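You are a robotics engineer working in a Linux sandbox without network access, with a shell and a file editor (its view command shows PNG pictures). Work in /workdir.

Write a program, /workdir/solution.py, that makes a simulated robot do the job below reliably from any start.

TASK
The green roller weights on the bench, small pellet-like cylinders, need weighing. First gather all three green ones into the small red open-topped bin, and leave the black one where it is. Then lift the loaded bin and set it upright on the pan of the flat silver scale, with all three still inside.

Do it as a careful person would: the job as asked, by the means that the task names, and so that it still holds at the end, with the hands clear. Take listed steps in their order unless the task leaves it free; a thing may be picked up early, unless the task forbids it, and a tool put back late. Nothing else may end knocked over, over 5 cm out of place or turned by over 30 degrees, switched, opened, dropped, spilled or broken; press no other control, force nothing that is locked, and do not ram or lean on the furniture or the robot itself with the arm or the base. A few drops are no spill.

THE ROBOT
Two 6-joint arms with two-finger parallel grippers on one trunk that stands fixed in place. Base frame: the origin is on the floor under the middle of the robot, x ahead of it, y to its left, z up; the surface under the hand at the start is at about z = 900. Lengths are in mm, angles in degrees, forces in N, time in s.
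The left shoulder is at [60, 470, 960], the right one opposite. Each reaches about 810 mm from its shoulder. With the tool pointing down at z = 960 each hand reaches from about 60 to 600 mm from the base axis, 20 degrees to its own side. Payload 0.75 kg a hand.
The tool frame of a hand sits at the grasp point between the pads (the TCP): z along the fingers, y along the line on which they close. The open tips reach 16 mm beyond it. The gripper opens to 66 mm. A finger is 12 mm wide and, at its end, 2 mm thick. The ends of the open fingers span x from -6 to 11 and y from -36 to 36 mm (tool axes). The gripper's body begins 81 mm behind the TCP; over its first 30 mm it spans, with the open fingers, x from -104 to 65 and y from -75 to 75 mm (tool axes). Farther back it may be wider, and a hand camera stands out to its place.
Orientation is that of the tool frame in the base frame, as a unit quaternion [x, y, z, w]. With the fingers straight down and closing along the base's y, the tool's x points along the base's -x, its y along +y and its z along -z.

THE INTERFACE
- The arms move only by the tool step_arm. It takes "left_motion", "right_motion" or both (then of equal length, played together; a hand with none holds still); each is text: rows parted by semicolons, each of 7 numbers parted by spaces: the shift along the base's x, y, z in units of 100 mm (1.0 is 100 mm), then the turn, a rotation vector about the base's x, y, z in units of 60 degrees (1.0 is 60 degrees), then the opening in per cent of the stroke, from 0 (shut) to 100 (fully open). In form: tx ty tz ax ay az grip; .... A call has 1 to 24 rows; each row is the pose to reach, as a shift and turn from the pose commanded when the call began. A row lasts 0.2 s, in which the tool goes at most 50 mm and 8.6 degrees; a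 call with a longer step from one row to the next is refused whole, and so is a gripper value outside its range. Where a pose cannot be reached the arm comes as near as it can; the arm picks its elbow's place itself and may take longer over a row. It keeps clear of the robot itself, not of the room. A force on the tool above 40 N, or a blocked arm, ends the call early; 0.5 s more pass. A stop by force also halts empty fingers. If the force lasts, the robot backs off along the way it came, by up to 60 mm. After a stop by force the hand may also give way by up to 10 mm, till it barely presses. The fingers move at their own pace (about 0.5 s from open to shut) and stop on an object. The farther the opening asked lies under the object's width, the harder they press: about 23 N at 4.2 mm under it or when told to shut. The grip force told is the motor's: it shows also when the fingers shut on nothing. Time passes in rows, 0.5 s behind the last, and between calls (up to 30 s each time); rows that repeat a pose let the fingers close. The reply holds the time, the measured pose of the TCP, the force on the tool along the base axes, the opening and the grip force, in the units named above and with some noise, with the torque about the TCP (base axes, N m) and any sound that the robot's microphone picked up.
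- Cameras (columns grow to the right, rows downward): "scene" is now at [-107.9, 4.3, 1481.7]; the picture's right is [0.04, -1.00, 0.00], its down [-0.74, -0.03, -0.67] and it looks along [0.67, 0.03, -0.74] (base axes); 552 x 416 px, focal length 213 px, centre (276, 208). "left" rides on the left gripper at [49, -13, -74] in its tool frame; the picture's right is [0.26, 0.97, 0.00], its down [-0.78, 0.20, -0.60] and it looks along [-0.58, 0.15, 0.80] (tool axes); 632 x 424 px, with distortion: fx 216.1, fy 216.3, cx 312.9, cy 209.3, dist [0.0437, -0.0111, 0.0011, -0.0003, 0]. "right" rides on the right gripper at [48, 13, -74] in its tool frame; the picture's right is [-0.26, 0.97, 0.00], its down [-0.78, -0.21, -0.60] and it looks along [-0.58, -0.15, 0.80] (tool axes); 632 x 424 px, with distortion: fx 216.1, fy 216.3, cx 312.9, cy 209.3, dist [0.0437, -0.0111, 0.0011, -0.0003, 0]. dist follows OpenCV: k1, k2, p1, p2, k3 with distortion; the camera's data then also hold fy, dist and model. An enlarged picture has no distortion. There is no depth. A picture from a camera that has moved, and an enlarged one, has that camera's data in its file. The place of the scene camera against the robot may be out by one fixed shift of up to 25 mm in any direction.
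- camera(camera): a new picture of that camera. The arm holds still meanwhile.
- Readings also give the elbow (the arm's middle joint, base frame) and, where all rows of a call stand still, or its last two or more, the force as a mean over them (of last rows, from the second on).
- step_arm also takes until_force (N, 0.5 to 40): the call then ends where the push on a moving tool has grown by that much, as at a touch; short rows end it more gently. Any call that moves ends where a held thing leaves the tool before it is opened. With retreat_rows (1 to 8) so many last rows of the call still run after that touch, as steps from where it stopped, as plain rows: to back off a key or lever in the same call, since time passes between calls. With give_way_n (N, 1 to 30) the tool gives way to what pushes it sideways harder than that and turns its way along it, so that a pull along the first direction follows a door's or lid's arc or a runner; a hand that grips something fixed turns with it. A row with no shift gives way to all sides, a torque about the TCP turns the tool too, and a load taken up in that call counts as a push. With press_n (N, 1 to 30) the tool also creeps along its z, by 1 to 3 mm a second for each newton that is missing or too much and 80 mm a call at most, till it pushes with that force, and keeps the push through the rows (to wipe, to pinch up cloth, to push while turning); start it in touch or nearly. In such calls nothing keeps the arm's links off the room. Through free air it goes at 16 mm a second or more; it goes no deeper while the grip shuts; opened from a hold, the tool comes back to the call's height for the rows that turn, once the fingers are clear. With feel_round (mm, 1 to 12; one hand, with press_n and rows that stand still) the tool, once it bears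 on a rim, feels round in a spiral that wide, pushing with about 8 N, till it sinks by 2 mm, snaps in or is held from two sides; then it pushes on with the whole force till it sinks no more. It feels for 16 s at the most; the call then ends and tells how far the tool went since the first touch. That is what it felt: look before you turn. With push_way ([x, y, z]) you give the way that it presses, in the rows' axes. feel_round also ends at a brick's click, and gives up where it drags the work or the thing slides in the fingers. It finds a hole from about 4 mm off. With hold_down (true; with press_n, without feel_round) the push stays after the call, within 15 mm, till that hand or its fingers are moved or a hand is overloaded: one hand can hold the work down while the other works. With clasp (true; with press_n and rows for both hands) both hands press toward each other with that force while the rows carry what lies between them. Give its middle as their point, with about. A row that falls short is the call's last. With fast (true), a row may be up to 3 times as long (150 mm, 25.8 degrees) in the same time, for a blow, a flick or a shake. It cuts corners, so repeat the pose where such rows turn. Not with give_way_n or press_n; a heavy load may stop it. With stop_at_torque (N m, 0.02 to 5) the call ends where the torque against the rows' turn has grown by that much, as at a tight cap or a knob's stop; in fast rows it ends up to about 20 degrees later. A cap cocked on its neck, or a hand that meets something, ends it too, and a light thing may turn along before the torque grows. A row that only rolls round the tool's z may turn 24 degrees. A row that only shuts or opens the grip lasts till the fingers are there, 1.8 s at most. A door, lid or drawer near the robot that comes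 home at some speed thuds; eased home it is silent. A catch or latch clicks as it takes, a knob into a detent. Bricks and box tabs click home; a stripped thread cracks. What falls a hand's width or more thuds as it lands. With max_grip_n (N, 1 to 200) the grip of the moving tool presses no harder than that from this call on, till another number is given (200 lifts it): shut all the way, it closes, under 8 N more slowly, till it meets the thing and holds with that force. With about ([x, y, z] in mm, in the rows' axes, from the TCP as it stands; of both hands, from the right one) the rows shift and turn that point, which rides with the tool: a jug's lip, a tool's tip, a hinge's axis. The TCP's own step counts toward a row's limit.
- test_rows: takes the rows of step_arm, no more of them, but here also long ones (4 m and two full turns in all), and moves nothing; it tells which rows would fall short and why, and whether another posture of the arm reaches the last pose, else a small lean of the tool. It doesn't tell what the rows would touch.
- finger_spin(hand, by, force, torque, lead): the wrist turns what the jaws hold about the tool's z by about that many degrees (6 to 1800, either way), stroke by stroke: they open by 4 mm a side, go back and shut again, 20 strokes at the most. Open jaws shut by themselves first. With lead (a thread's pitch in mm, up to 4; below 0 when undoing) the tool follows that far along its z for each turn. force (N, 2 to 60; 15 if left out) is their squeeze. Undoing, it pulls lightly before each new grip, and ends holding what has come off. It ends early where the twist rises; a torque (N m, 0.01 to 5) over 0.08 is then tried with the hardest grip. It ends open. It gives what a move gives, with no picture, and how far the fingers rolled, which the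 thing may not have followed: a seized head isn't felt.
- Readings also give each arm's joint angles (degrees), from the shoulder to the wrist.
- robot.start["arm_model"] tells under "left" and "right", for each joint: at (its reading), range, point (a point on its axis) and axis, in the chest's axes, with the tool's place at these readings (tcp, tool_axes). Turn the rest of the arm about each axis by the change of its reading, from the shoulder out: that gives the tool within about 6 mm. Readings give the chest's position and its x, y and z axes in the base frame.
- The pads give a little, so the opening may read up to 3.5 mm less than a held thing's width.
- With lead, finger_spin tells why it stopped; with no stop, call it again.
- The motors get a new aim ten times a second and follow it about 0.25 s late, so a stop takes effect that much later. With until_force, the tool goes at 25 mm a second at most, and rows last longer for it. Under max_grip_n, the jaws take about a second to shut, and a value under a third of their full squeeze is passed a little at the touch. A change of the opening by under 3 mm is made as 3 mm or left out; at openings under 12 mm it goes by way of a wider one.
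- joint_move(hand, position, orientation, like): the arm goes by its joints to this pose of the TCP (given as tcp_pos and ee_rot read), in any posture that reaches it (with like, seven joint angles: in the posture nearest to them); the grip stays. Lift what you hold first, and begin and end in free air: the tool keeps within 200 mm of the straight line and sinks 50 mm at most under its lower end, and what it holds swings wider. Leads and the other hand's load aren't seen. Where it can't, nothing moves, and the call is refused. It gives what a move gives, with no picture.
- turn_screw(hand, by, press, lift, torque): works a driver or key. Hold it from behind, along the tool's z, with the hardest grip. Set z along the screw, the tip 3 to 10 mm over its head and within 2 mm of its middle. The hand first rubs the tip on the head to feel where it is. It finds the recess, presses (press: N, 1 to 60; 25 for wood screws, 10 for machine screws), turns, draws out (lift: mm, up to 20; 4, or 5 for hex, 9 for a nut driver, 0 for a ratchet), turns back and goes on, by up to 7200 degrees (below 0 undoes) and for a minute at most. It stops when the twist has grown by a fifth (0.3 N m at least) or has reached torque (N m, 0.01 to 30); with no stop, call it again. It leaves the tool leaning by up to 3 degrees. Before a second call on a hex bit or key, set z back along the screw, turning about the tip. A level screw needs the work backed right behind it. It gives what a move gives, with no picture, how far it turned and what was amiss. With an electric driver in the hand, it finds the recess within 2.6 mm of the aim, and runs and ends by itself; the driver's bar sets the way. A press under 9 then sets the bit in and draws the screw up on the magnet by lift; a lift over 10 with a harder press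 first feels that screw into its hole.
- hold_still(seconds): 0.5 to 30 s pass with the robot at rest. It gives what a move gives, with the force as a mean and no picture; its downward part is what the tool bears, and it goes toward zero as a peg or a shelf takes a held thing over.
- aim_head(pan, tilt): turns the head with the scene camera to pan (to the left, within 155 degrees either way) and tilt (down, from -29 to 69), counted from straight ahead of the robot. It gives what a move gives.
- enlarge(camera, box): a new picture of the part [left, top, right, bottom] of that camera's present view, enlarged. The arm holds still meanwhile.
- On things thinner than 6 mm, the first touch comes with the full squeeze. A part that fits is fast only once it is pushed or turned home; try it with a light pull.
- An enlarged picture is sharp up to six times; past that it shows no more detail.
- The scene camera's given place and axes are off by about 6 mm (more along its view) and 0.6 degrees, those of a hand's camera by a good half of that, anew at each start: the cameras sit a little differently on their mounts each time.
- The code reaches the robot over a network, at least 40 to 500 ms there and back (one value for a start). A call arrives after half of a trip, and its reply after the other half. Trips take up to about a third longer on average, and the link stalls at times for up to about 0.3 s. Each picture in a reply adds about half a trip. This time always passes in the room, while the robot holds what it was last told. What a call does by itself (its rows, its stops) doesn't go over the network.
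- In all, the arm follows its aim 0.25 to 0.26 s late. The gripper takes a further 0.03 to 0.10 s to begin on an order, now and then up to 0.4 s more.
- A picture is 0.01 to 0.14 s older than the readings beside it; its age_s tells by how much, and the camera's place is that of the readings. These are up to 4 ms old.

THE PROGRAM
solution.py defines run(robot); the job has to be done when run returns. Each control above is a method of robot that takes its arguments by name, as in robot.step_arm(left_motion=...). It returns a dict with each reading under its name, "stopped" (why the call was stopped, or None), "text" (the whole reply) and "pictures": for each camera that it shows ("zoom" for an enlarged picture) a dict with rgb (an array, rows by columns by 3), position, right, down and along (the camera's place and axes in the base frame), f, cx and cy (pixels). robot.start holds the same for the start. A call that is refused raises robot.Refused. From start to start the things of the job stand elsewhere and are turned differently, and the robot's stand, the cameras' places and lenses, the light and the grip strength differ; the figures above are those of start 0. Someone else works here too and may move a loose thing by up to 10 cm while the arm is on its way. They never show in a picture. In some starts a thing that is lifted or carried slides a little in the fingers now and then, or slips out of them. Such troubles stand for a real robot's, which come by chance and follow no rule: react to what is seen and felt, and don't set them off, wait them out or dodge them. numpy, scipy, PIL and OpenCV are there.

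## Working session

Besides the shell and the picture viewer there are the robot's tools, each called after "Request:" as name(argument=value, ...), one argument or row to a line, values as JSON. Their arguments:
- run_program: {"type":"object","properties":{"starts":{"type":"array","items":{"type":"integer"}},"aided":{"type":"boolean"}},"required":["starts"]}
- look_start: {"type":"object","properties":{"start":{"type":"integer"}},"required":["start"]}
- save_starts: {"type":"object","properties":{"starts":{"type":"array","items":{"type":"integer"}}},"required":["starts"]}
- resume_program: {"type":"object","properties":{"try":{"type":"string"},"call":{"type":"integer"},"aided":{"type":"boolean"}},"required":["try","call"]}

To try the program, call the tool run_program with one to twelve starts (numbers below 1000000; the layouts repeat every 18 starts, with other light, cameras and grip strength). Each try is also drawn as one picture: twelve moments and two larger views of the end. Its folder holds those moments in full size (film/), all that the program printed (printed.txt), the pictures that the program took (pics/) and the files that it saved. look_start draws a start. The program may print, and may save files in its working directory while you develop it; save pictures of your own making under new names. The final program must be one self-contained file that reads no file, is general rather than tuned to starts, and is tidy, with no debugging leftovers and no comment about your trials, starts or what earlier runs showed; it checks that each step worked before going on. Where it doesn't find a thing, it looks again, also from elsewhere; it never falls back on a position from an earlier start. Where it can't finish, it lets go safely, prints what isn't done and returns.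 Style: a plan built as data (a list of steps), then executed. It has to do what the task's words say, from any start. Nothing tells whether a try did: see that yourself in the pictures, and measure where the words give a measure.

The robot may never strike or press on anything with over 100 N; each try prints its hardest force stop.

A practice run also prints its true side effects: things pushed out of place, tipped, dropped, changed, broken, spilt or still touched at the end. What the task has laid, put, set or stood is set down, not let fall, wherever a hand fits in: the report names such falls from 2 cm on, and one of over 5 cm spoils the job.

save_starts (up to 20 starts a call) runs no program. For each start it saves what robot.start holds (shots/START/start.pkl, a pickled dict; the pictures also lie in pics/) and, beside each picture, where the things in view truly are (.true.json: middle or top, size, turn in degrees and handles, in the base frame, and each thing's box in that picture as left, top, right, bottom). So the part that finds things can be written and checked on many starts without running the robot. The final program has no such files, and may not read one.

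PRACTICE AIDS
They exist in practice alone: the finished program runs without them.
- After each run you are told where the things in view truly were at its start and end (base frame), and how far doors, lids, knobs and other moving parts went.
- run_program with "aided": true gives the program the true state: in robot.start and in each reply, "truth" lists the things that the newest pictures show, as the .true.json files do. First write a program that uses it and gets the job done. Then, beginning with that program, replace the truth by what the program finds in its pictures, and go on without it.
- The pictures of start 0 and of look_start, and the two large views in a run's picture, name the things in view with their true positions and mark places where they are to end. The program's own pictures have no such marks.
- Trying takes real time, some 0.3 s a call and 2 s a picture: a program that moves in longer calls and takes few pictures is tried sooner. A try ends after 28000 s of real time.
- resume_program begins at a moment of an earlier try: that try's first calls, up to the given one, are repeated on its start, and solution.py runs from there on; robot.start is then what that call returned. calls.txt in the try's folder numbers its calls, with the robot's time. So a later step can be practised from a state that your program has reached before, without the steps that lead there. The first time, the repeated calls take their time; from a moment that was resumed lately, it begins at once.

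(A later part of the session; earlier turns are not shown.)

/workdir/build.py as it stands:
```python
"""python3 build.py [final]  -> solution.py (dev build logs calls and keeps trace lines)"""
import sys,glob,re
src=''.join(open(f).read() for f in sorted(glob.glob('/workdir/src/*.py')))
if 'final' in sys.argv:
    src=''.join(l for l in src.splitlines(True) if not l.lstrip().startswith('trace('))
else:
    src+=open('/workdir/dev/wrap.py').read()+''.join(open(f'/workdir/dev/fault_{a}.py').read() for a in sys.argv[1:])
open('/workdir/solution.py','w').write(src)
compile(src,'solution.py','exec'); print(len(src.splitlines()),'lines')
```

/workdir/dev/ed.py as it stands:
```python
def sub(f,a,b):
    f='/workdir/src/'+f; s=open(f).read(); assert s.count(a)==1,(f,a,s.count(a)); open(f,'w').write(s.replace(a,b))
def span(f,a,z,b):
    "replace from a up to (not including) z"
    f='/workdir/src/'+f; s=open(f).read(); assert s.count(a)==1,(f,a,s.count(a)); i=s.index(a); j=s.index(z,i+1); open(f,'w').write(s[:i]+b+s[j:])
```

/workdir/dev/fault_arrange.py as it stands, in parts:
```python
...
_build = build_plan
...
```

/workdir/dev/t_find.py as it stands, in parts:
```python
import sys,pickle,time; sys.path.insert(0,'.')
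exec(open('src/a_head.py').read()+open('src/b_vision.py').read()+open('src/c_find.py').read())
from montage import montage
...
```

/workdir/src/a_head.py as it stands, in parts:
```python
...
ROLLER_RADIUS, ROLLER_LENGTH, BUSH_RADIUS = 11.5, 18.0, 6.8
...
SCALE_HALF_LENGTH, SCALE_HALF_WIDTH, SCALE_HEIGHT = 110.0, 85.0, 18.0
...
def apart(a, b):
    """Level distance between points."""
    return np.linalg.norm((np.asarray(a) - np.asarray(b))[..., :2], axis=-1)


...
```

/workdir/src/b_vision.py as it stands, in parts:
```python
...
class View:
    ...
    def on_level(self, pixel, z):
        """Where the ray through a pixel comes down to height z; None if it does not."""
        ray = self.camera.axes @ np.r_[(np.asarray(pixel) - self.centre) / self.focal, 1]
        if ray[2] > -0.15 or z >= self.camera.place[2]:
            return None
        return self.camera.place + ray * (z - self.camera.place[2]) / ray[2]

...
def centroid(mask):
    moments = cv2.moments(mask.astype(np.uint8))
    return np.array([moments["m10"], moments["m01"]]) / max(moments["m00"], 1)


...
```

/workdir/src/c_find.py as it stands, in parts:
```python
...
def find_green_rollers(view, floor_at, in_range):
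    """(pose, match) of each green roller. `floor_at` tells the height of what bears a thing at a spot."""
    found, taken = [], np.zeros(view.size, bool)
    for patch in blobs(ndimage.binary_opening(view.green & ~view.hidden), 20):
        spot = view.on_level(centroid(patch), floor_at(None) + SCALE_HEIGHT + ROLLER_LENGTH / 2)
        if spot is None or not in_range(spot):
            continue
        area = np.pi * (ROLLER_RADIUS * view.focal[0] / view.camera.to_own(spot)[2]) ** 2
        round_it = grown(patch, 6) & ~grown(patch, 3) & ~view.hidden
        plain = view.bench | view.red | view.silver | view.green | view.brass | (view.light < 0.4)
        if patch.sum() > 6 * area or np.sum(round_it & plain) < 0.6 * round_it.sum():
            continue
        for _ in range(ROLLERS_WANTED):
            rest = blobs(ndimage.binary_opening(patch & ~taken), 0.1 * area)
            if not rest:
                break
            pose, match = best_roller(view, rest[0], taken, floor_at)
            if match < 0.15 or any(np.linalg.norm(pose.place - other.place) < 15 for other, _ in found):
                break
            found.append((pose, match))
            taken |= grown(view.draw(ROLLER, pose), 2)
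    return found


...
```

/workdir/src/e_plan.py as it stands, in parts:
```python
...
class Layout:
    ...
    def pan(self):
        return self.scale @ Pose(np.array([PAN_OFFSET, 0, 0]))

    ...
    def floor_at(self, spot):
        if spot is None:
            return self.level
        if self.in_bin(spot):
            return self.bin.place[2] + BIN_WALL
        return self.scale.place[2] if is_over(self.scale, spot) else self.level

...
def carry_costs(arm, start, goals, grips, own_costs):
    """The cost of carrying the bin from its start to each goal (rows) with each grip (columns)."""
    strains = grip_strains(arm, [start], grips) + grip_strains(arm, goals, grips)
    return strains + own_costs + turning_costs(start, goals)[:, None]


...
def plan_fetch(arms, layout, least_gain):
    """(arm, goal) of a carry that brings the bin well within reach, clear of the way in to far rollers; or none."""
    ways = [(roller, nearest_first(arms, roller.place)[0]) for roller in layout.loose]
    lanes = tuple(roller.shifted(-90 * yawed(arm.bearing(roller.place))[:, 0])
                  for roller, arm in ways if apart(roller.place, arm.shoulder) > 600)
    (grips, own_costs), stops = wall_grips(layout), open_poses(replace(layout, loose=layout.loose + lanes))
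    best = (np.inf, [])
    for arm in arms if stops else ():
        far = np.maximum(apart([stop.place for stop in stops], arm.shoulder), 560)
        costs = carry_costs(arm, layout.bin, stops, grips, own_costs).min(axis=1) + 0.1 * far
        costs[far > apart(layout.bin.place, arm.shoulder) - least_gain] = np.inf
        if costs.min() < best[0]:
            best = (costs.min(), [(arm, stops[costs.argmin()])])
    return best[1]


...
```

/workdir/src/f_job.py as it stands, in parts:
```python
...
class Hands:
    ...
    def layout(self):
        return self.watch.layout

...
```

View /workdir/m1.png

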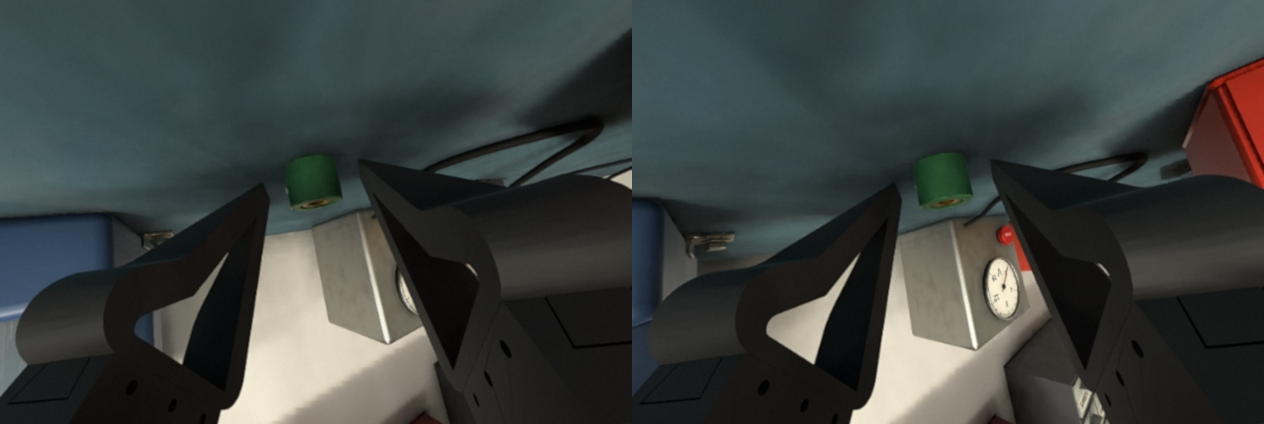

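```bash
cd /workdir && python3 - <<'E'
import sys; sys.path.insert(0,'dev')
from ed import *
sub('c_find.py',"""        spot = view.on_level(centroid(patch), floor_at(None) + SCALE_HEIGHT + ROLLER_LENGTH / 2)
        if spot is None or not in_range(spot):
            continue
""","""        spots = [view.on_level(centroid(patch), floor_at(None) + step + ROLLER_LENGTH / 2) for step in (SCALE_HEIGHT, 0)]
        spot = next((spot for spot in spots if spot is not None and in_range(spot)), None)
        if spot is None:
            continue
""")
sub('e_plan.py',"""        far = np.maximum(apart([stop.place for stop in stops], arm.shoulder), 560)
        costs = carry_costs(arm, layout.bin, stops, grips, own_costs).min(axis=1) + 0.1 * far
""","""        far = np.maximum(apart(places, arm.shoulder), 560)
        costs = carry_costs(arm, layout.bin, stops, grips, own_costs).min(axis=1)
        costs += 0.1 * far + 0.03 * apart(places, layout.pan.place)
""")
sub('e_plan.py',"    best = (np.inf, [])\n","    places, best = np.array([stop.place for stop in stops]), (np.inf, [])\n")
E
sed -n '/^def plan_fetch/,/^def plan_pan_pose/p' src/e_plan.py
python3 - <<'E'
s=open('/workdir/dev/fault_arrange.py').read()
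s=s.replace("    key = ","    if stage > 1: return _build(hands, arms, layout)\n    key = ")
open('/workdir/dev/fault_arrange.py','w').write(s)
E
OMP_NUM_THREADS=1 python3 dev/t_rand.py '[6,15,18,26,46,55,64,70,72,75,78,80]' | cut -c1-170; python3 build.py arrange
```

```text
def plan_fetch(arms, layout, least_gain):
    """(arm, goal) of a carry that brings the bin well within reach, clear of the way in to far rollers; or none."""
    ways = [(roller, nearest_first(arms, roller.place)[0]) for roller in layout.loose]
    lanes = tuple(roller.shifted(-90 * yawed(arm.bearing(roller.place))[:, 0])
                  for roller, arm in ways if apart(roller.place, arm.shoulder) > 600)
    (grips, own_costs), stops = wall_grips(layout), open_poses(replace(layout, loose=layout.loose + lanes))
    places, best = np.array([stop.place for stop in stops]), (np.inf, [])
    for arm in arms if stops else ():
        far = np.maximum(apart(places, arm.shoulder), 560)
        costs = carry_costs(arm, layout.bin, stops, grips, own_costs).min(axis=1)
        costs += 0.1 * far + 0.03 * apart(places, layout.pan.place)
        costs[far > apart(layout.bin.place, arm.shoulder) - least_gain] = np.inf
        if costs.min() < best[0]:
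            best = (costs.min(), [(arm, stops[costs.argmin()])])
    return best[1]


def plan_pan_pose(arm, layout):
  6 s[410 260] b[469  15]  -45 Gl1|d|//|Pr4|L|Pl10|S7|Pr10|L|Pl10|S7|Pr10|L|Pl10|S4|Gl1|D|//
 15 s[510 310] b[631  61] -164 Gl6|d|//|Pl10|S5|Pl9|S1|Pr9|L|Pl8|S2|Gl2|D|//
 18 s[510 210] b[618 -47] -150 Gr7|d|//|Pr10|S3|Pr9|S1|Pr8|S1|Gr2|d|Gl3|D|//
 26 s[510 210] b[555 -79]   77 Gr3|d|//|Pr10|S7|Pr10|S2|Pr0|S1|Gl5|D|//
 46 s[460 360] b[485 100]   44 Gl1|d|//|Pl9|S7|Pl5|S3|Pr4|L|Pl10|S8|Gl1|D|//
 55 s[510 310] b[638  42]  -97 Gl6|d|//|Pl9|S5|Pl9|S1|Pl9|S1|Gl5|D|//
 64 s[460 360] b[543  69]  -65 Gl4|d|//|Pl9|S7|Pl5|S5|Pr6|L|Pl10|S6|Gl1|D|//
 70 s[460 210] b[569 -41]  167 Gr4|d|//|Pr10|S6|Pr10|S7|Pr10|S1|Gl4|D|//
 72 s[510 360] b[525  94] -139 Gl1|d|//|Pl10|S5|Pl2|S1|Pr8|L|Pl10|S2|Gl2|D|//
 75 s[460 160] b[494 -40]   66 Gr2|d|//|Pr10|S7|Pr5|S3|Pr1|S1|Gl4|D|//
 78 s[460 210] b[593 -12]  121 Gl11|d|//|Pr10|L|Pl10|S6|Pr10|L|Pl10|S6|Pr9|L|Pl10|S3|Gl2|D|//
 80 s[510 310] b[527  15]   34 Gl3|d|//|Pl7|S7|Pr7|L|Pl8|S5|Pr6|L|Pl8|S4|Gl2|D|//
1756 lines
```

Request:
run_program(
  starts=[132,126],
)

```text
start 132: the program ran to its end; ended at 441 s after 248 calls; force stops 0; side effects: none; picture: runs/014_start132/film.png
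truly, at the start (base frame, mm): sixteen gram roller weight middle [436.0, -181.0, 909.0], turned 39.0 degrees; parts bin middle [481.0, -20.0, 926.0], turned -101.0 degrees; sixteen gram roller weight middle [380.0, -54.0, 909.0], turned 49.0 degrees; sixteen gram roller weight middle [552.0, -152.0, 909.0], turned 75.0 degrees; parts scale pan top [478.0, 160.0, 918.0], turned -90.0 degrees; parts scale tare button middle [374.0, 105.0, 919.0], slid to -0.0 (shut 0.0, open 2.0); worn roller weight middle [390.0, 10.0, 909.0], turned 90.0 degrees; parts scale middle [460.0, 160.0, 909.0], turned -90.0 degrees; test plug lead middle [656.0, 17.0, 910.0]; test plug middle [680.0, 110.0, 942.0], turned 90.0 degrees
truly, at the end (base frame, mm): sixteen gram roller weight middle [455.0, 144.0, 930.0], turned -148.0 degrees; parts bin middle [478.0, 157.0, 944.0], turned 0.0 degrees; sixteen gram roller weight middle [479.0, 186.0, 930.0], turned 87.0 degrees; sixteen gram roller weight middle [492.0, 144.0, 930.0], turned -115.0 degrees; parts scale pan top [478.0, 160.0, 918.0], turned -90.0 degrees; flat lead battery middle [470.0, 500.0, 959.0], turned -90.0 degrees; cloth middle [434.0, -554.0, 905.0], its own corners [[475.0, -603.0, 901.0], [478.0, -597.0, 902.0], [481.0, -593.0, 903.0], [474.0, -597.0, 906.0]], 29% lying open; parts scale middle [460.0, 160.0, 909.0], turned -90.0 degrees; charging plug lead middle [654.0, 338.0, 910.0]; worn roller weight middle [390.0, 10.0, 909.0], turned 90.0 degrees
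truly, parts that move: parts scale tare button slides from 0 (shut) to 2 (open) mm: -0 at the start, -0 to -0 on the way, -0 at the end; load key slides from 0 (shut) to 4 (open) mm: -0 at the start, -0 to -0 on the way, -0 at the end; injector fuel head turns from 0 (shut) to 85 (open) degrees: 85 at the start, 85 to 85 on the way, 85 at the end; injector test key slides from 0 (shut) to 4 (open) mm: -0 at the start, -0 to -0 on the way, -0 at the end; charger mode dial turns from 0 (shut) to 120 (open) degrees: 0 at the start, 0 to 0 on the way, 0 at the end; oil seals drawer slides from 0 (shut) to 115 (open) mm: 0 at the start, 0 to 0 on the way, 0 at the end; idle jets drawer slides from 0 (shut) to 115 (open) mm: 0 at the start, 0 to 0 on the way, 0 at the end
248 Done: the bin stands on the pan with the three green rollers.

start 126: the program ran to its end; ended at 413 s after 202 calls; force stops 0; side effects: none; picture: runs/014_start126/film.png
truly, at the start (base frame, mm): sixteen gram roller weight middle [452.0, -115.0, 909.0], turned 143.0 degrees; parts bin middle [468.0, 72.0, 926.0], turned -91.0 degrees; sixteen gram roller weight middle [365.0, -4.0, 909.0], turned -86.0 degrees; sixteen gram roller weight middle [501.0, -87.0, 909.0], turned 48.0 degrees; parts scale pan top [428.0, 260.0, 918.0], turned -90.0 degrees; parts scale tare button middle [324.0, 205.0, 919.0], slid to -0.0 (shut 0.0, open 2.0); worn roller weight middle [340.0, 110.0, 909.0], turned 90.0 degrees; parts scale middle [410.0, 260.0, 909.0], turned -90.0 degrees; test plug lead middle [606.0, 117.0, 910.0]; test plug middle [630.0, 210.0, 942.0], turned 90.0 degrees
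truly, at the end (base frame, mm): sixteen gram roller weight middle [444.0, 258.0, 930.0], turned -141.0 degrees; parts bin middle [427.0, 258.0, 944.0], turned -91.0 degrees; sixteen gram roller weight middle [413.0, 231.0, 930.0], turned -118.0 degrees; sixteen gram roller weight middle [410.0, 279.0, 930.0], turned 34.0 degrees; parts scale pan top [428.0, 260.0, 918.0], turned -90.0 degrees; cloth middle [384.0, -454.0, 905.0], its own corners [[425.0, -503.0, 901.0], [428.0, -497.0, 902.0], [431.0, -493.0, 903.0], [424.0, -497.0, 906.0]], 29% lying open; parts scale middle [410.0, 260.0, 909.0], turned -90.0 degrees; flat lead battery middle [420.0, 600.0, 959.0], turned -90.0 degrees; worn roller weight middle [340.0, 110.0, 909.0], turned 90.0 degrees; soldering iron lead middle [511.0, -578.0, 906.0]; charging plug lead middle [604.0, 438.0, 910.0]; charging plug middle [630.0, 530.0, 942.0], turned 90.0 degrees; test plug middle [630.0, 210.0, 942.0], turned 90.0 degrees
truly, parts that move: parts scale tare button slides from 0 (shut) to 2 (open) mm: -0 at the start, -0 to -0 on the way, -0 at the end; load key slides from 0 (shut) to 4 (open) mm: -0 at the start, -0 to -0 on the way, -0 at the end; injector fuel head turns from 0 (shut) to 85 (open) degrees: 85 at the start, 85 to 85 on the way, 85 at the end; injector test key slides from 0 (shut) to 4 (open) mm: -0 at the start, -0 to -0 on the way, -0 at the end; charger mode dial turns from 0 (shut) to 120 (open) degrees: 0 at the start, 0 to 0 on the way, 0 at the end; springs drawer slides from 0 (shut) to 115 (open) mm: -0 at the start, -0 to -0 on the way, -0 at the end
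202 Done: the bin stands on the pan with the three green rollers.
```

```bash
cd /workdir && python3 build.py final && wc -l solution.py && sed -n 1,420p solution.py
```

```text
1686 lines
1686 solution.py
"""Gather the three green rollers into the red bin, then set the bin on the scale.

The scene camera maps the bench; the hand cameras steer every grip and every setting down.
Lengths are in mm and angles in degrees, in the base frame unless a name says otherwise.
"""
import itertools
from dataclasses import dataclass, field, replace

import cv2
import numpy as np
from scipy import ndimage
from scipy.optimize import least_squares, minimize
from scipy.spatial.transform import Rotation

ROLLERS_WANTED = 3
ROLLER_RADIUS, ROLLER_LENGTH, BUSH_RADIUS = 11.5, 18.0, 6.8
BIN_HALF_WIDTH, BIN_HALF_DEPTH, BIN_HEIGHT, BIN_WALL = 50.0, 52.5, 52.0, 3.0
BIN_SIDE = [(52.5, 0), (52.5, 52), (-27.5, 52), (-49.5, 28), (-52.5, 25), (-52.5, 0)]  # (y, z); low front at -y
SCALE_HALF_LENGTH, SCALE_HALF_WIDTH, SCALE_HEIGHT = 110.0, 85.0, 18.0
PAN_OFFSET = 18.0  # from the scale's middle, away from the display that faces the robot
NOMINAL_BENCH = 900.0

# A finger in the tool frame. Each face is (its place at the tip, its growth per mm behind the tip);
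# the inner and outer faces count from half the opening.
STROKE, TIP_Z, FINGER_LENGTH = 66.0, 16.0, 66.0
FINGER_NEAR, FINGER_FAR = (8.9, 0.205), (-0.9, -0.345)
FINGER_INNER, FINGER_OUTER = (-0.4, 0.09), (1.5, 0.44)
PAD, TIP = np.array([3.5, 0.0, 10.0]), np.array([3.5, 0.0, TIP_Z])

UP = np.array([0.0, 0.0, 1.0])


class Setback(Exception):
    """A step did not work; the job goes on from a fresh look at the bench."""


# ---------------------------------------------------------------- geometry

def turn(vector):
    """Rotation matrix of a rotation vector in degrees."""
    return Rotation.from_rotvec(np.asarray(vector, float), degrees=True).as_matrix()


def turn_vector(matrix):
    return Rotation.from_matrix(matrix).as_rotvec(degrees=True)


def yawed(angle):
    return turn([0, 0, angle])


def heading(vector):
    return float(np.degrees(np.arctan2(vector[1], vector[0])))


def wrapped(angle, period=360.0):
    return (angle + period / 2) % period - period / 2


def apart(a, b):
    """Level distance between points."""
    return np.linalg.norm((np.asarray(a) - np.asarray(b))[..., :2], axis=-1)


def grid(xs, ys, z):
    return np.array([(x, y, z) for x in xs for y in ys], float)


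def along_path(corners, spacing):
    """Points along a polyline, at most `spacing` from each other."""
    corners = np.asarray(corners, float)
    legs = [np.linspace(a, b, int(np.linalg.norm(b - a) / spacing) + 1, endpoint=False)
            for a, b in zip(corners, corners[1:])]
    return np.concatenate(legs + [corners[-1:]])


def circle(radius, z, count=24):
    angles = np.linspace(0, 2 * np.pi, count, endpoint=False)
    return np.c_[radius * np.cos(angles), radius * np.sin(angles), np.full(count, z)]


@dataclass(frozen=True, eq=False)
class Pose:
    place: np.ndarray
    axes: np.ndarray = field(default_factory=lambda: np.eye(3))

    def to_base(self, points):
        return np.asarray(points, float) @ self.axes.T + self.place

    def to_own(self, points):
        return (np.asarray(points, float) - self.place) @ self.axes

    def __matmul__(self, other):
        return Pose(self.to_base(other.place), self.axes @ other.axes)

    def inverse(self):
        return Pose(self.to_own(np.zeros(3)), self.axes.T)

    def shifted(self, shift):
        return Pose(self.place + shift, self.axes)

    def nudged(self, change):
        """Shifted by change[:3] and turned on the spot by change[3:]."""
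        return Pose(self.place + change[:3], turn(change[3:]) @ self.axes)

    def backed_off(self, distance):
        return self.shifted(-distance * self.axes[:, 2])

    @property
    def lean(self):
        """Angle between the own z axis and the vertical line."""
        return float(np.degrees(np.arccos(min(1.0, abs(self.axes[2, 2])))))


def tool_axes(yaw, tilt):
    """Fingers down and closing level, their tips swung out by `tilt` toward `yaw`."""
    return yawed(yaw) @ turn([0, 180 - tilt, 0])


# ---------------------------------------------------------------- shapes, as lists of convex parts

def bin_shape():
    left, right = (np.array([(x, y, z) for y, z in BIN_SIDE]) for x in (-BIN_HALF_WIDTH, BIN_HALF_WIDTH))
    sides = [left, right] + [np.array([left[i], left[j], right[j], right[i]]) for i, j in ((0, 1), (0, 5), (4, 5))]
    return [along_path(np.r_[side, side[:1]], 20) for side in sides]


def scale_shape(corner=18.0):
    """The top face, which holds the scale's origin."""
    ring = circle(corner, 0)
    return [ring + np.sign(ring + 1e-9) * [SCALE_HALF_LENGTH - corner, SCALE_HALF_WIDTH - corner, 0]]


def face(line, behind_tip):
    return line[0] + line[1] * behind_tip


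def finger_shape(opening, length):
    return [np.array([(face(x, s), side * (opening / 2 + face(y, s)), TIP_Z - s) for s in np.linspace(0, length, 17)
                      for x in (FINGER_NEAR, FINGER_FAR) for y in (FINGER_INNER, FINGER_OUTER)])
            for side in (-1, 1)]


BIN = bin_shape()
SCALE = scale_shape()
ROLLER = [np.r_[circle(ROLLER_RADIUS, -ROLLER_LENGTH / 2), circle(ROLLER_RADIUS, ROLLER_LENGTH / 2)]]


# ---------------------------------------------------------------- pictures

class View:
    """An undistorted picture with its camera and with its pixels sorted by colour."""

    def __init__(self, picture, camera):
        self.camera = camera
        self.focal = np.array([picture["f"], picture.get("fy", picture["f"])], float)
        self.centre = np.array([picture["cx"], picture["cy"]], float)
        self.rgb = np.asarray(picture["rgb"], np.float32)[..., :3]
        if picture.get("dist") is not None:
            lens = np.array([[self.focal[0], 0, self.centre[0]], [0, self.focal[1], self.centre[1]], [0, 0, 1]])
            maps = cv2.initUndistortRectifyMap(lens, np.asarray(picture["dist"], float), None, lens,
                                               self.rgb.shape[1::-1], cv2.CV_32FC1)
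            self.rgb = cv2.remap(self.rgb, *maps, cv2.INTER_LINEAR)
        self.size = self.rgb.shape[:2]
        self.hidden = ndimage.binary_dilation(self.rgb.max(axis=2) == 0, iterations=2)
        self._sort_colours()

    def _sort_colours(self):
        """Hues count from the bench top's hue, which takes out the camera's colour cast."""
        smooth = cv2.GaussianBlur(self.rgb, (0, 0), 0.8) + 4
        warm, cool = np.log(smooth[..., 0] / smooth[..., 1]), np.log(smooth[..., 2] / smooth[..., 1])
        top = (abs(warm + 0.27) < 0.2) & (abs(cool - 0.05) < 0.17) & (smooth[..., 1] > 60)
        if top.sum() < 1500:
            neutral = (-0.24, 0.03, 105.0)
        else:
            neutral = [np.median(layer[top]) for layer in (warm, cool, smooth[..., 1])]
        warm, cool = warm - neutral[0], cool - neutral[1]
        self.light = smooth.max(axis=2) / neutral[2]
        self.red = (warm > 0.95) & (self.light > 0.2)
        self.reddish = warm > 0.6  # red in deep shade or under a sheen, but also its image in the scale
        self.green = (cool < -0.25) & (warm < 0.12) & (self.light > 0.2)
        self.brass = (cool < -0.5) & (warm > 0.2) & (warm < 0.85)
        self.bench = (abs(cool - 0.03) < 0.17) & (warm < 0.15) & (warm > -0.55) & (self.light > 0.25)
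        self.glare = (self.light > 1.6) & (warm > 0.03)
        self.silver = (abs(warm - 0.33) < 0.17) & (abs(cool + 0.17) < 0.17) & (self.light > 0.45)

    def project(self, points):
        own = self.camera.to_own(points)
        return own[..., :2] / np.maximum(own[..., 2:], 1.0) * self.focal + self.centre

    def on_level(self, pixel, z):
        """Where the ray through a pixel comes down to height z; None if it does not."""
        ray = self.camera.axes @ np.r_[(np.asarray(pixel) - self.centre) / self.focal, 1]
        if ray[2] > -0.15 or z >= self.camera.place[2]:
            return None
        return self.camera.place + ray * (z - self.camera.place[2]) / ray[2]

    def in_front(self, points):
        return self.camera.to_own(points)[..., 2] > 8

    def sample(self, mask, pixels):
        """The mask at these pixels, False off the picture."""
        column, row = np.moveaxis(np.rint(pixels).astype(int), -1, 0)
        inside = (row >= 0) & (row < self.size[0]) & (column >= 0) & (column < self.size[1])
        return inside & mask[row * inside, column * inside]

    def shows(self, points):
        return self.in_front(points) & self.sample(~self.hidden, self.project(points))

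    def draw(self, shape, pose):
        canvas = np.zeros(self.size, np.uint8)
        for part in shape:
            points = pose.to_base(part)
            points = points[self.in_front(points)]
            if len(points) > 2:
                cv2.fillConvexPoly(canvas, cv2.convexHull(np.rint(self.project(points) * 8).astype(np.int32)), 1, shift=3)
        return canvas > 0

    def hide(self, shape, pose, margin):
        self.hidden |= grown(self.draw(shape, pose), margin)

    def outline(self, shape, pose):
        """Own-frame points on the shape's silhouette, with their outward normals in the picture."""
        points = np.concatenate(shape)
        points = points[self.in_front(pose.to_base(points))]
        if len(points) < 3:
            return np.zeros((0, 3)), np.zeros((0, 2))
        pixels = self.project(pose.to_base(points))
        hull = cv2.convexHull(pixels.astype(np.float32), returnPoints=False)[:, 0]
        middle = pixels[hull].mean(axis=0)
        found, normals = [np.zeros((0, 3))], [np.zeros((0, 2))]
        for i, j in zip(hull, np.roll(hull, 1)):
            is_edge = any(all(abs(part - points[k]).sum(axis=1).min() < 1e-6 for k in (i, j)) for part in shape)
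            run = pixels[j] - pixels[i]
            length = np.linalg.norm(run)
            if is_edge and length > 0.5:
                count = int(min(length / 4, 60)) + 1
                normal = np.array([-run[1], run[0]]) / length
                found.append(points[i] + np.outer((np.arange(count) + 0.5) / count, points[j] - points[i]))
                normals.append(np.tile(normal * np.sign(normal @ (pixels[i] - middle)), (count, 1)))
        return np.concatenate(found), np.concatenate(normals)

    def edges(self, pixels, normals, inside, outside, span):
        """For each pixel, how far along its normal `inside` gives way to `outside`; NaN where it does not."""
        half = 6
        steps = np.arange(-2 * span - half, 2 * span + half + 1) / 2
        probes = pixels[:, None] + steps[None, :, None] * normals[:, None]
        within, beyond = self.sample(inside, probes), self.sample(outside, probes)
        crossing = within[:, half:-half] & ~within[:, half + 1:1 - half] & beyond[:, 2 * half:]
        index = np.where(crossing, abs(steps[half:-half]), np.inf).argmin(axis=1)
        across = np.take_along_axis(probes, (index[:, None] + np.arange(2 * half + 1))[..., None], axis=1)
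        colours = cv2.remap(self.rgb, across.astype(np.float32), None, cv2.INTER_LINEAR)
        contrast = colours[:, 0] - colours[:, -1]
        share = np.einsum("nkc,nc->nk", colours - colours[:, -1:], contrast) / (np.sum(contrast ** 2, axis=1) + 1)[:, None]
        offsets = steps[index] + (np.clip(share, 0, 1).sum(axis=1) - 0.5) / 2
        return np.where(crossing.any(axis=1), offsets, np.nan)

    def fit(self, shapes, pose, inside, outside, freedom, spans):
        """Pull the shapes' silhouettes onto the colour border. `freedom` is the doubt in the pose's six values."""
        freedom, change = np.asarray(freedom, float), np.zeros(6)
        for span in spans:
            current = pose.nudged(change * freedom)
            points, normals = (np.concatenate(a) for a in zip(*(self.outline(shape, current) for shape in shapes)))
            if len(points) < 6:
                break
            pixels = self.project(current.to_base(points))
            offsets = self.edges(pixels, normals, inside, outside, span)
            good = np.isfinite(offsets)
            if good.sum() < 6:
                break
            points, normals = points[good], normals[good]
            wanted = np.sum(pixels[good] * normals, axis=1) + offsets[good]
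            slack = max(0.7, span / 5)

            def misfit(values):
                drawn = self.project(pose.nudged(values * freedom).to_base(points))
                gaps = (np.sum(drawn * normals, axis=1) - wanted) / slack
                return np.r_[np.sign(gaps) * np.sqrt(np.log1p(gaps ** 2)), values]
            change = least_squares(misfit, change, max_nfev=15).x
        return pose.nudged(change * freedom)


def grown(mask, margin):
    disc = cv2.getStructuringElement(cv2.MORPH_ELLIPSE, (2 * margin + 1, 2 * margin + 1))
    return cv2.dilate(mask.astype(np.uint8), disc) > 0


def blobs(mask, least):
    """Connected parts of a mask with at least so many pixels, the largest first."""
    _, labels, stats, _ = cv2.connectedComponentsWithStats(mask.astype(np.uint8))
    areas = stats[1:, cv2.CC_STAT_AREA]
    return [labels == i + 1 for i in np.argsort(-areas) if areas[i] >= least]


def centroid(mask):
    moments = cv2.moments(mask.astype(np.uint8))
    return np.array([moments["m10"], moments["m01"]]) / max(moments["m00"], 1)


def camera_of(picture):
    axes = Rotation.from_matrix(np.c_[picture["right"], picture["down"], picture["along"]]).as_matrix()
    return Pose(np.array(picture["position"], float), axes)


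# ---------------------------------------------------------------- finding things

MIRROR_BLUR = [1.1, 1.1, 1.25]  # by which the bin's image in the scale looks larger than the bin


def by_match(found):
    return found[1]


def is_over(scale, spot):
    return bool(np.all(abs(scale.to_own(spot)[:2]) < [SCALE_HALF_LENGTH, SCALE_HALF_WIDTH]))


def bin_match(view, pose, scale):
    """From 0 to 1: how well a bin at this pose, and its image in the polished scale, explain the red."""
    drawn = view.draw(BIN, pose) & ~view.hidden
    image = Pose(pose.place * [1, 1, -1] + 2 * scale.place[2] * UP, pose.axes * [[1], [1], [-1]] * MIRROR_BLUR)
    red = view.red & ~view.hidden & (drawn | ~(view.draw(BIN, image) & view.draw(SCALE, scale)))
    _, labels = cv2.connectedComponents(red.astype(np.uint8))
    touched = np.bincount(labels[drawn & red], minlength=labels.max() + 1) > 0
    misses = np.sum(drawn & ~(view.reddish | view.green | view.brass))
    return np.sum(drawn & red) / (np.sum(touched[labels]) + misses + 300)


def fit_bin(view, pose, freedom, spans=(24, 12, 6, 3)):
    return view.fit([BIN], pose, view.red & ~view.hidden, (view.bench | view.silver) & ~view.hidden, freedom, spans)


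def search_bin(view, level, scale, in_range, height_doubt=2.0):
    """The pose and match of the best bin among the red patches, whatever its place and turn."""
    patches = [(b, view.on_level(centroid(b), level + BIN_HEIGHT / 2)) for b in blobs(view.red & ~view.hidden, 300)]
    patches = [(b, spot) for b, spot in patches if spot is not None and in_range(spot)][:4]
    rough = []
    for _, spot in patches:
        middle = centroid(np.any([b for b, other in patches if apart(spot, other) < 90], axis=0))
        away = yawed(heading(spot - view.camera.place))[:, 0]
        trials = [(level, 0)] + [(scale.place[2], step) for step in (0, 18, 36, 54) if apart(spot, scale.place) < 130]
        for (floor, step), yaw in itertools.product(trials, range(0, 360, 18)):
            wanted = view.on_level(middle, floor + BIN_HEIGHT / 2)
            if wanted is None:
                continue
            pose = Pose(wanted - UP * BIN_HEIGHT / 2, yawed(yaw))
            for _ in range(3):
                drawn = view.draw(BIN, pose) & ~view.hidden
                got = view.on_level(centroid(drawn), wanted[2]) if drawn.any() else None
                pose = pose if got is None else pose.shifted(wanted - got)
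            rough.append(pose.shifted(step * away))
    if not rough:
        return None, 0.0
    best = max(rough, key=lambda pose: bin_match(view, pose, scale)
               - 0.2 * (is_over(scale, pose.place) != (pose.place[2] > level + SCALE_HEIGHT / 2)))
    fits = [fit_bin(view, Pose(best.place, best.axes @ yawed(quarter)), [20, 20, height_doubt, 0.5, 0.5, 10])
            for quarter in (0, 90, 180, 270)]
    return max(((pose, bin_match(view, pose, scale)) for pose in fits), key=by_match)


def search_held_bin(view, tool, hold):
    """The pinched bin's pose. From where it was gripped it may slide down; less readily it shifts or swings about the pads."""
    votes = np.select([view.hidden, view.red, view.reddish | view.green | view.brass], [0, 0.25, 0.1], -1)
    down = -tool.axes[2] * [1, 0, 1]

    def slipped(slip):
        shift = slip[0] * down + slip[1] * np.cross(down, [0, 1, 0])
        return tool @ Pose(PAD, turn([0, slip[2], 0])) @ hold.shifted(shift - PAD)

    def misfit(slip):
        unlikely = np.abs(slip) @ [20, 100, 120] + 400 * max(-slip[0] - 2, 0)
        return unlikely - votes[view.draw(BIN, slipped(slip))].sum()
    rough = min(itertools.product(range(0, 37, 4), (-10, 0, 10), range(-75, 76, 15)), key=misfit)
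    options = {"initial_simplex": rough + np.eye(4, 3) * 4, "xatol": 0.5, "fatol": 20}
    return slipped(minimize(misfit, rough, method="Nelder-Mead", options=options).x)


def top_view(view, mask, xs, ys, z):
    """The mask as seen from above on the level z, with x along the rows and y along the columns."""
    points = np.stack(np.meshgrid(xs, ys, [z], indexing="ij"), axis=-1)[:, :, 0]
    return view.sample(mask & ~view.hidden, view.project(points)) & view.in_front(points)


def search_scale(view, level, xs, ys):
    """The pose and match of the best silver slab with bench top round it; its x runs away from the robot."""
    top = level + SCALE_HEIGHT
    silver, bench, red = (top_view(view, mask, xs, ys, top).astype(np.float32) for mask in (view.silver, view.bench, view.red))
    ticks = np.arange(-40, 41) * (xs[1] - xs[0])
    cells = np.stack(np.meshgrid(ticks, ticks, [0], indexing="ij"), axis=-1)[:, :, 0]
    best, pose = -np.inf, None
    for yaw in range(-90, 90, 5):
        beyond = np.max(abs(cells @ yawed(yaw))[..., :2] - [SCALE_HALF_LENGTH, SCALE_HALF_WIDTH], axis=-1)
        slab, border = (beyond < 0).astype(np.float32), ((beyond > 0) & (beyond < 20)).astype(np.float32)
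        score = (cv2.filter2D(silver + 0.6 * red - 3 * bench, -1, slab / slab.sum(), borderType=cv2.BORDER_CONSTANT)
                 + cv2.filter2D(bench - silver, -1, border / border.sum(), borderType=cv2.BORDER_CONSTANT)) / 2
        if score.max() > best:
            i, j = np.unravel_index(score.argmax(), score.shape)
            best, pose = score.max(), Pose(np.array([xs[i], ys[j], top]), yawed(yaw))
    return fit_scale(view, pose), best


def fit_scale(view, pose, spans=(10, 5, 3), height_doubt=0.0):
    bench = view.bench & ~view.glare
    return view.fit([SCALE], pose, ~bench & ~view.red & ~view.hidden, bench & ~view.hidden, [8, 8, height_doubt, 0, 0, 4], spans)


def standing(spot):
    """A roller that stands on this spot."""
    return Pose(spot + ROLLER_LENGTH / 2 * UP)


def roller_postures(spot, floor):
    """A roller standing, and lying in various directions, on the floor at this spot."""
    lying = [Pose(np.r_[spot[:2], floor + ROLLER_RADIUS], yawed(yaw) @ turn([0, 90, 0])) for yaw in range(0, 180, 15)]
    return [standing(np.r_[spot[:2], floor])] + lying


def is_lying(roller):
    return roller.lean > 45
```

```bash
cd /workdir && cat build.py
```

```text
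"""python3 build.py [final]  -> solution.py (dev build logs calls and keeps trace lines)"""
import sys,glob,re
src=''.join(open(f).read() for f in sorted(glob.glob('/workdir/src/*.py')))
if 'final' in sys.argv:
    src=''.join(l for l in src.splitlines(True) if not l.lstrip().startswith('trace('))
else:
    src+=open('/workdir/dev/wrap.py').read()+''.join(open(f'/workdir/dev/fault_{a}.py').read() for a in sys.argv[1:])
open('/workdir/solution.py','w').write(src)
compile(src,'solution.py','exec'); print(len(src.splitlines()),'lines')
```

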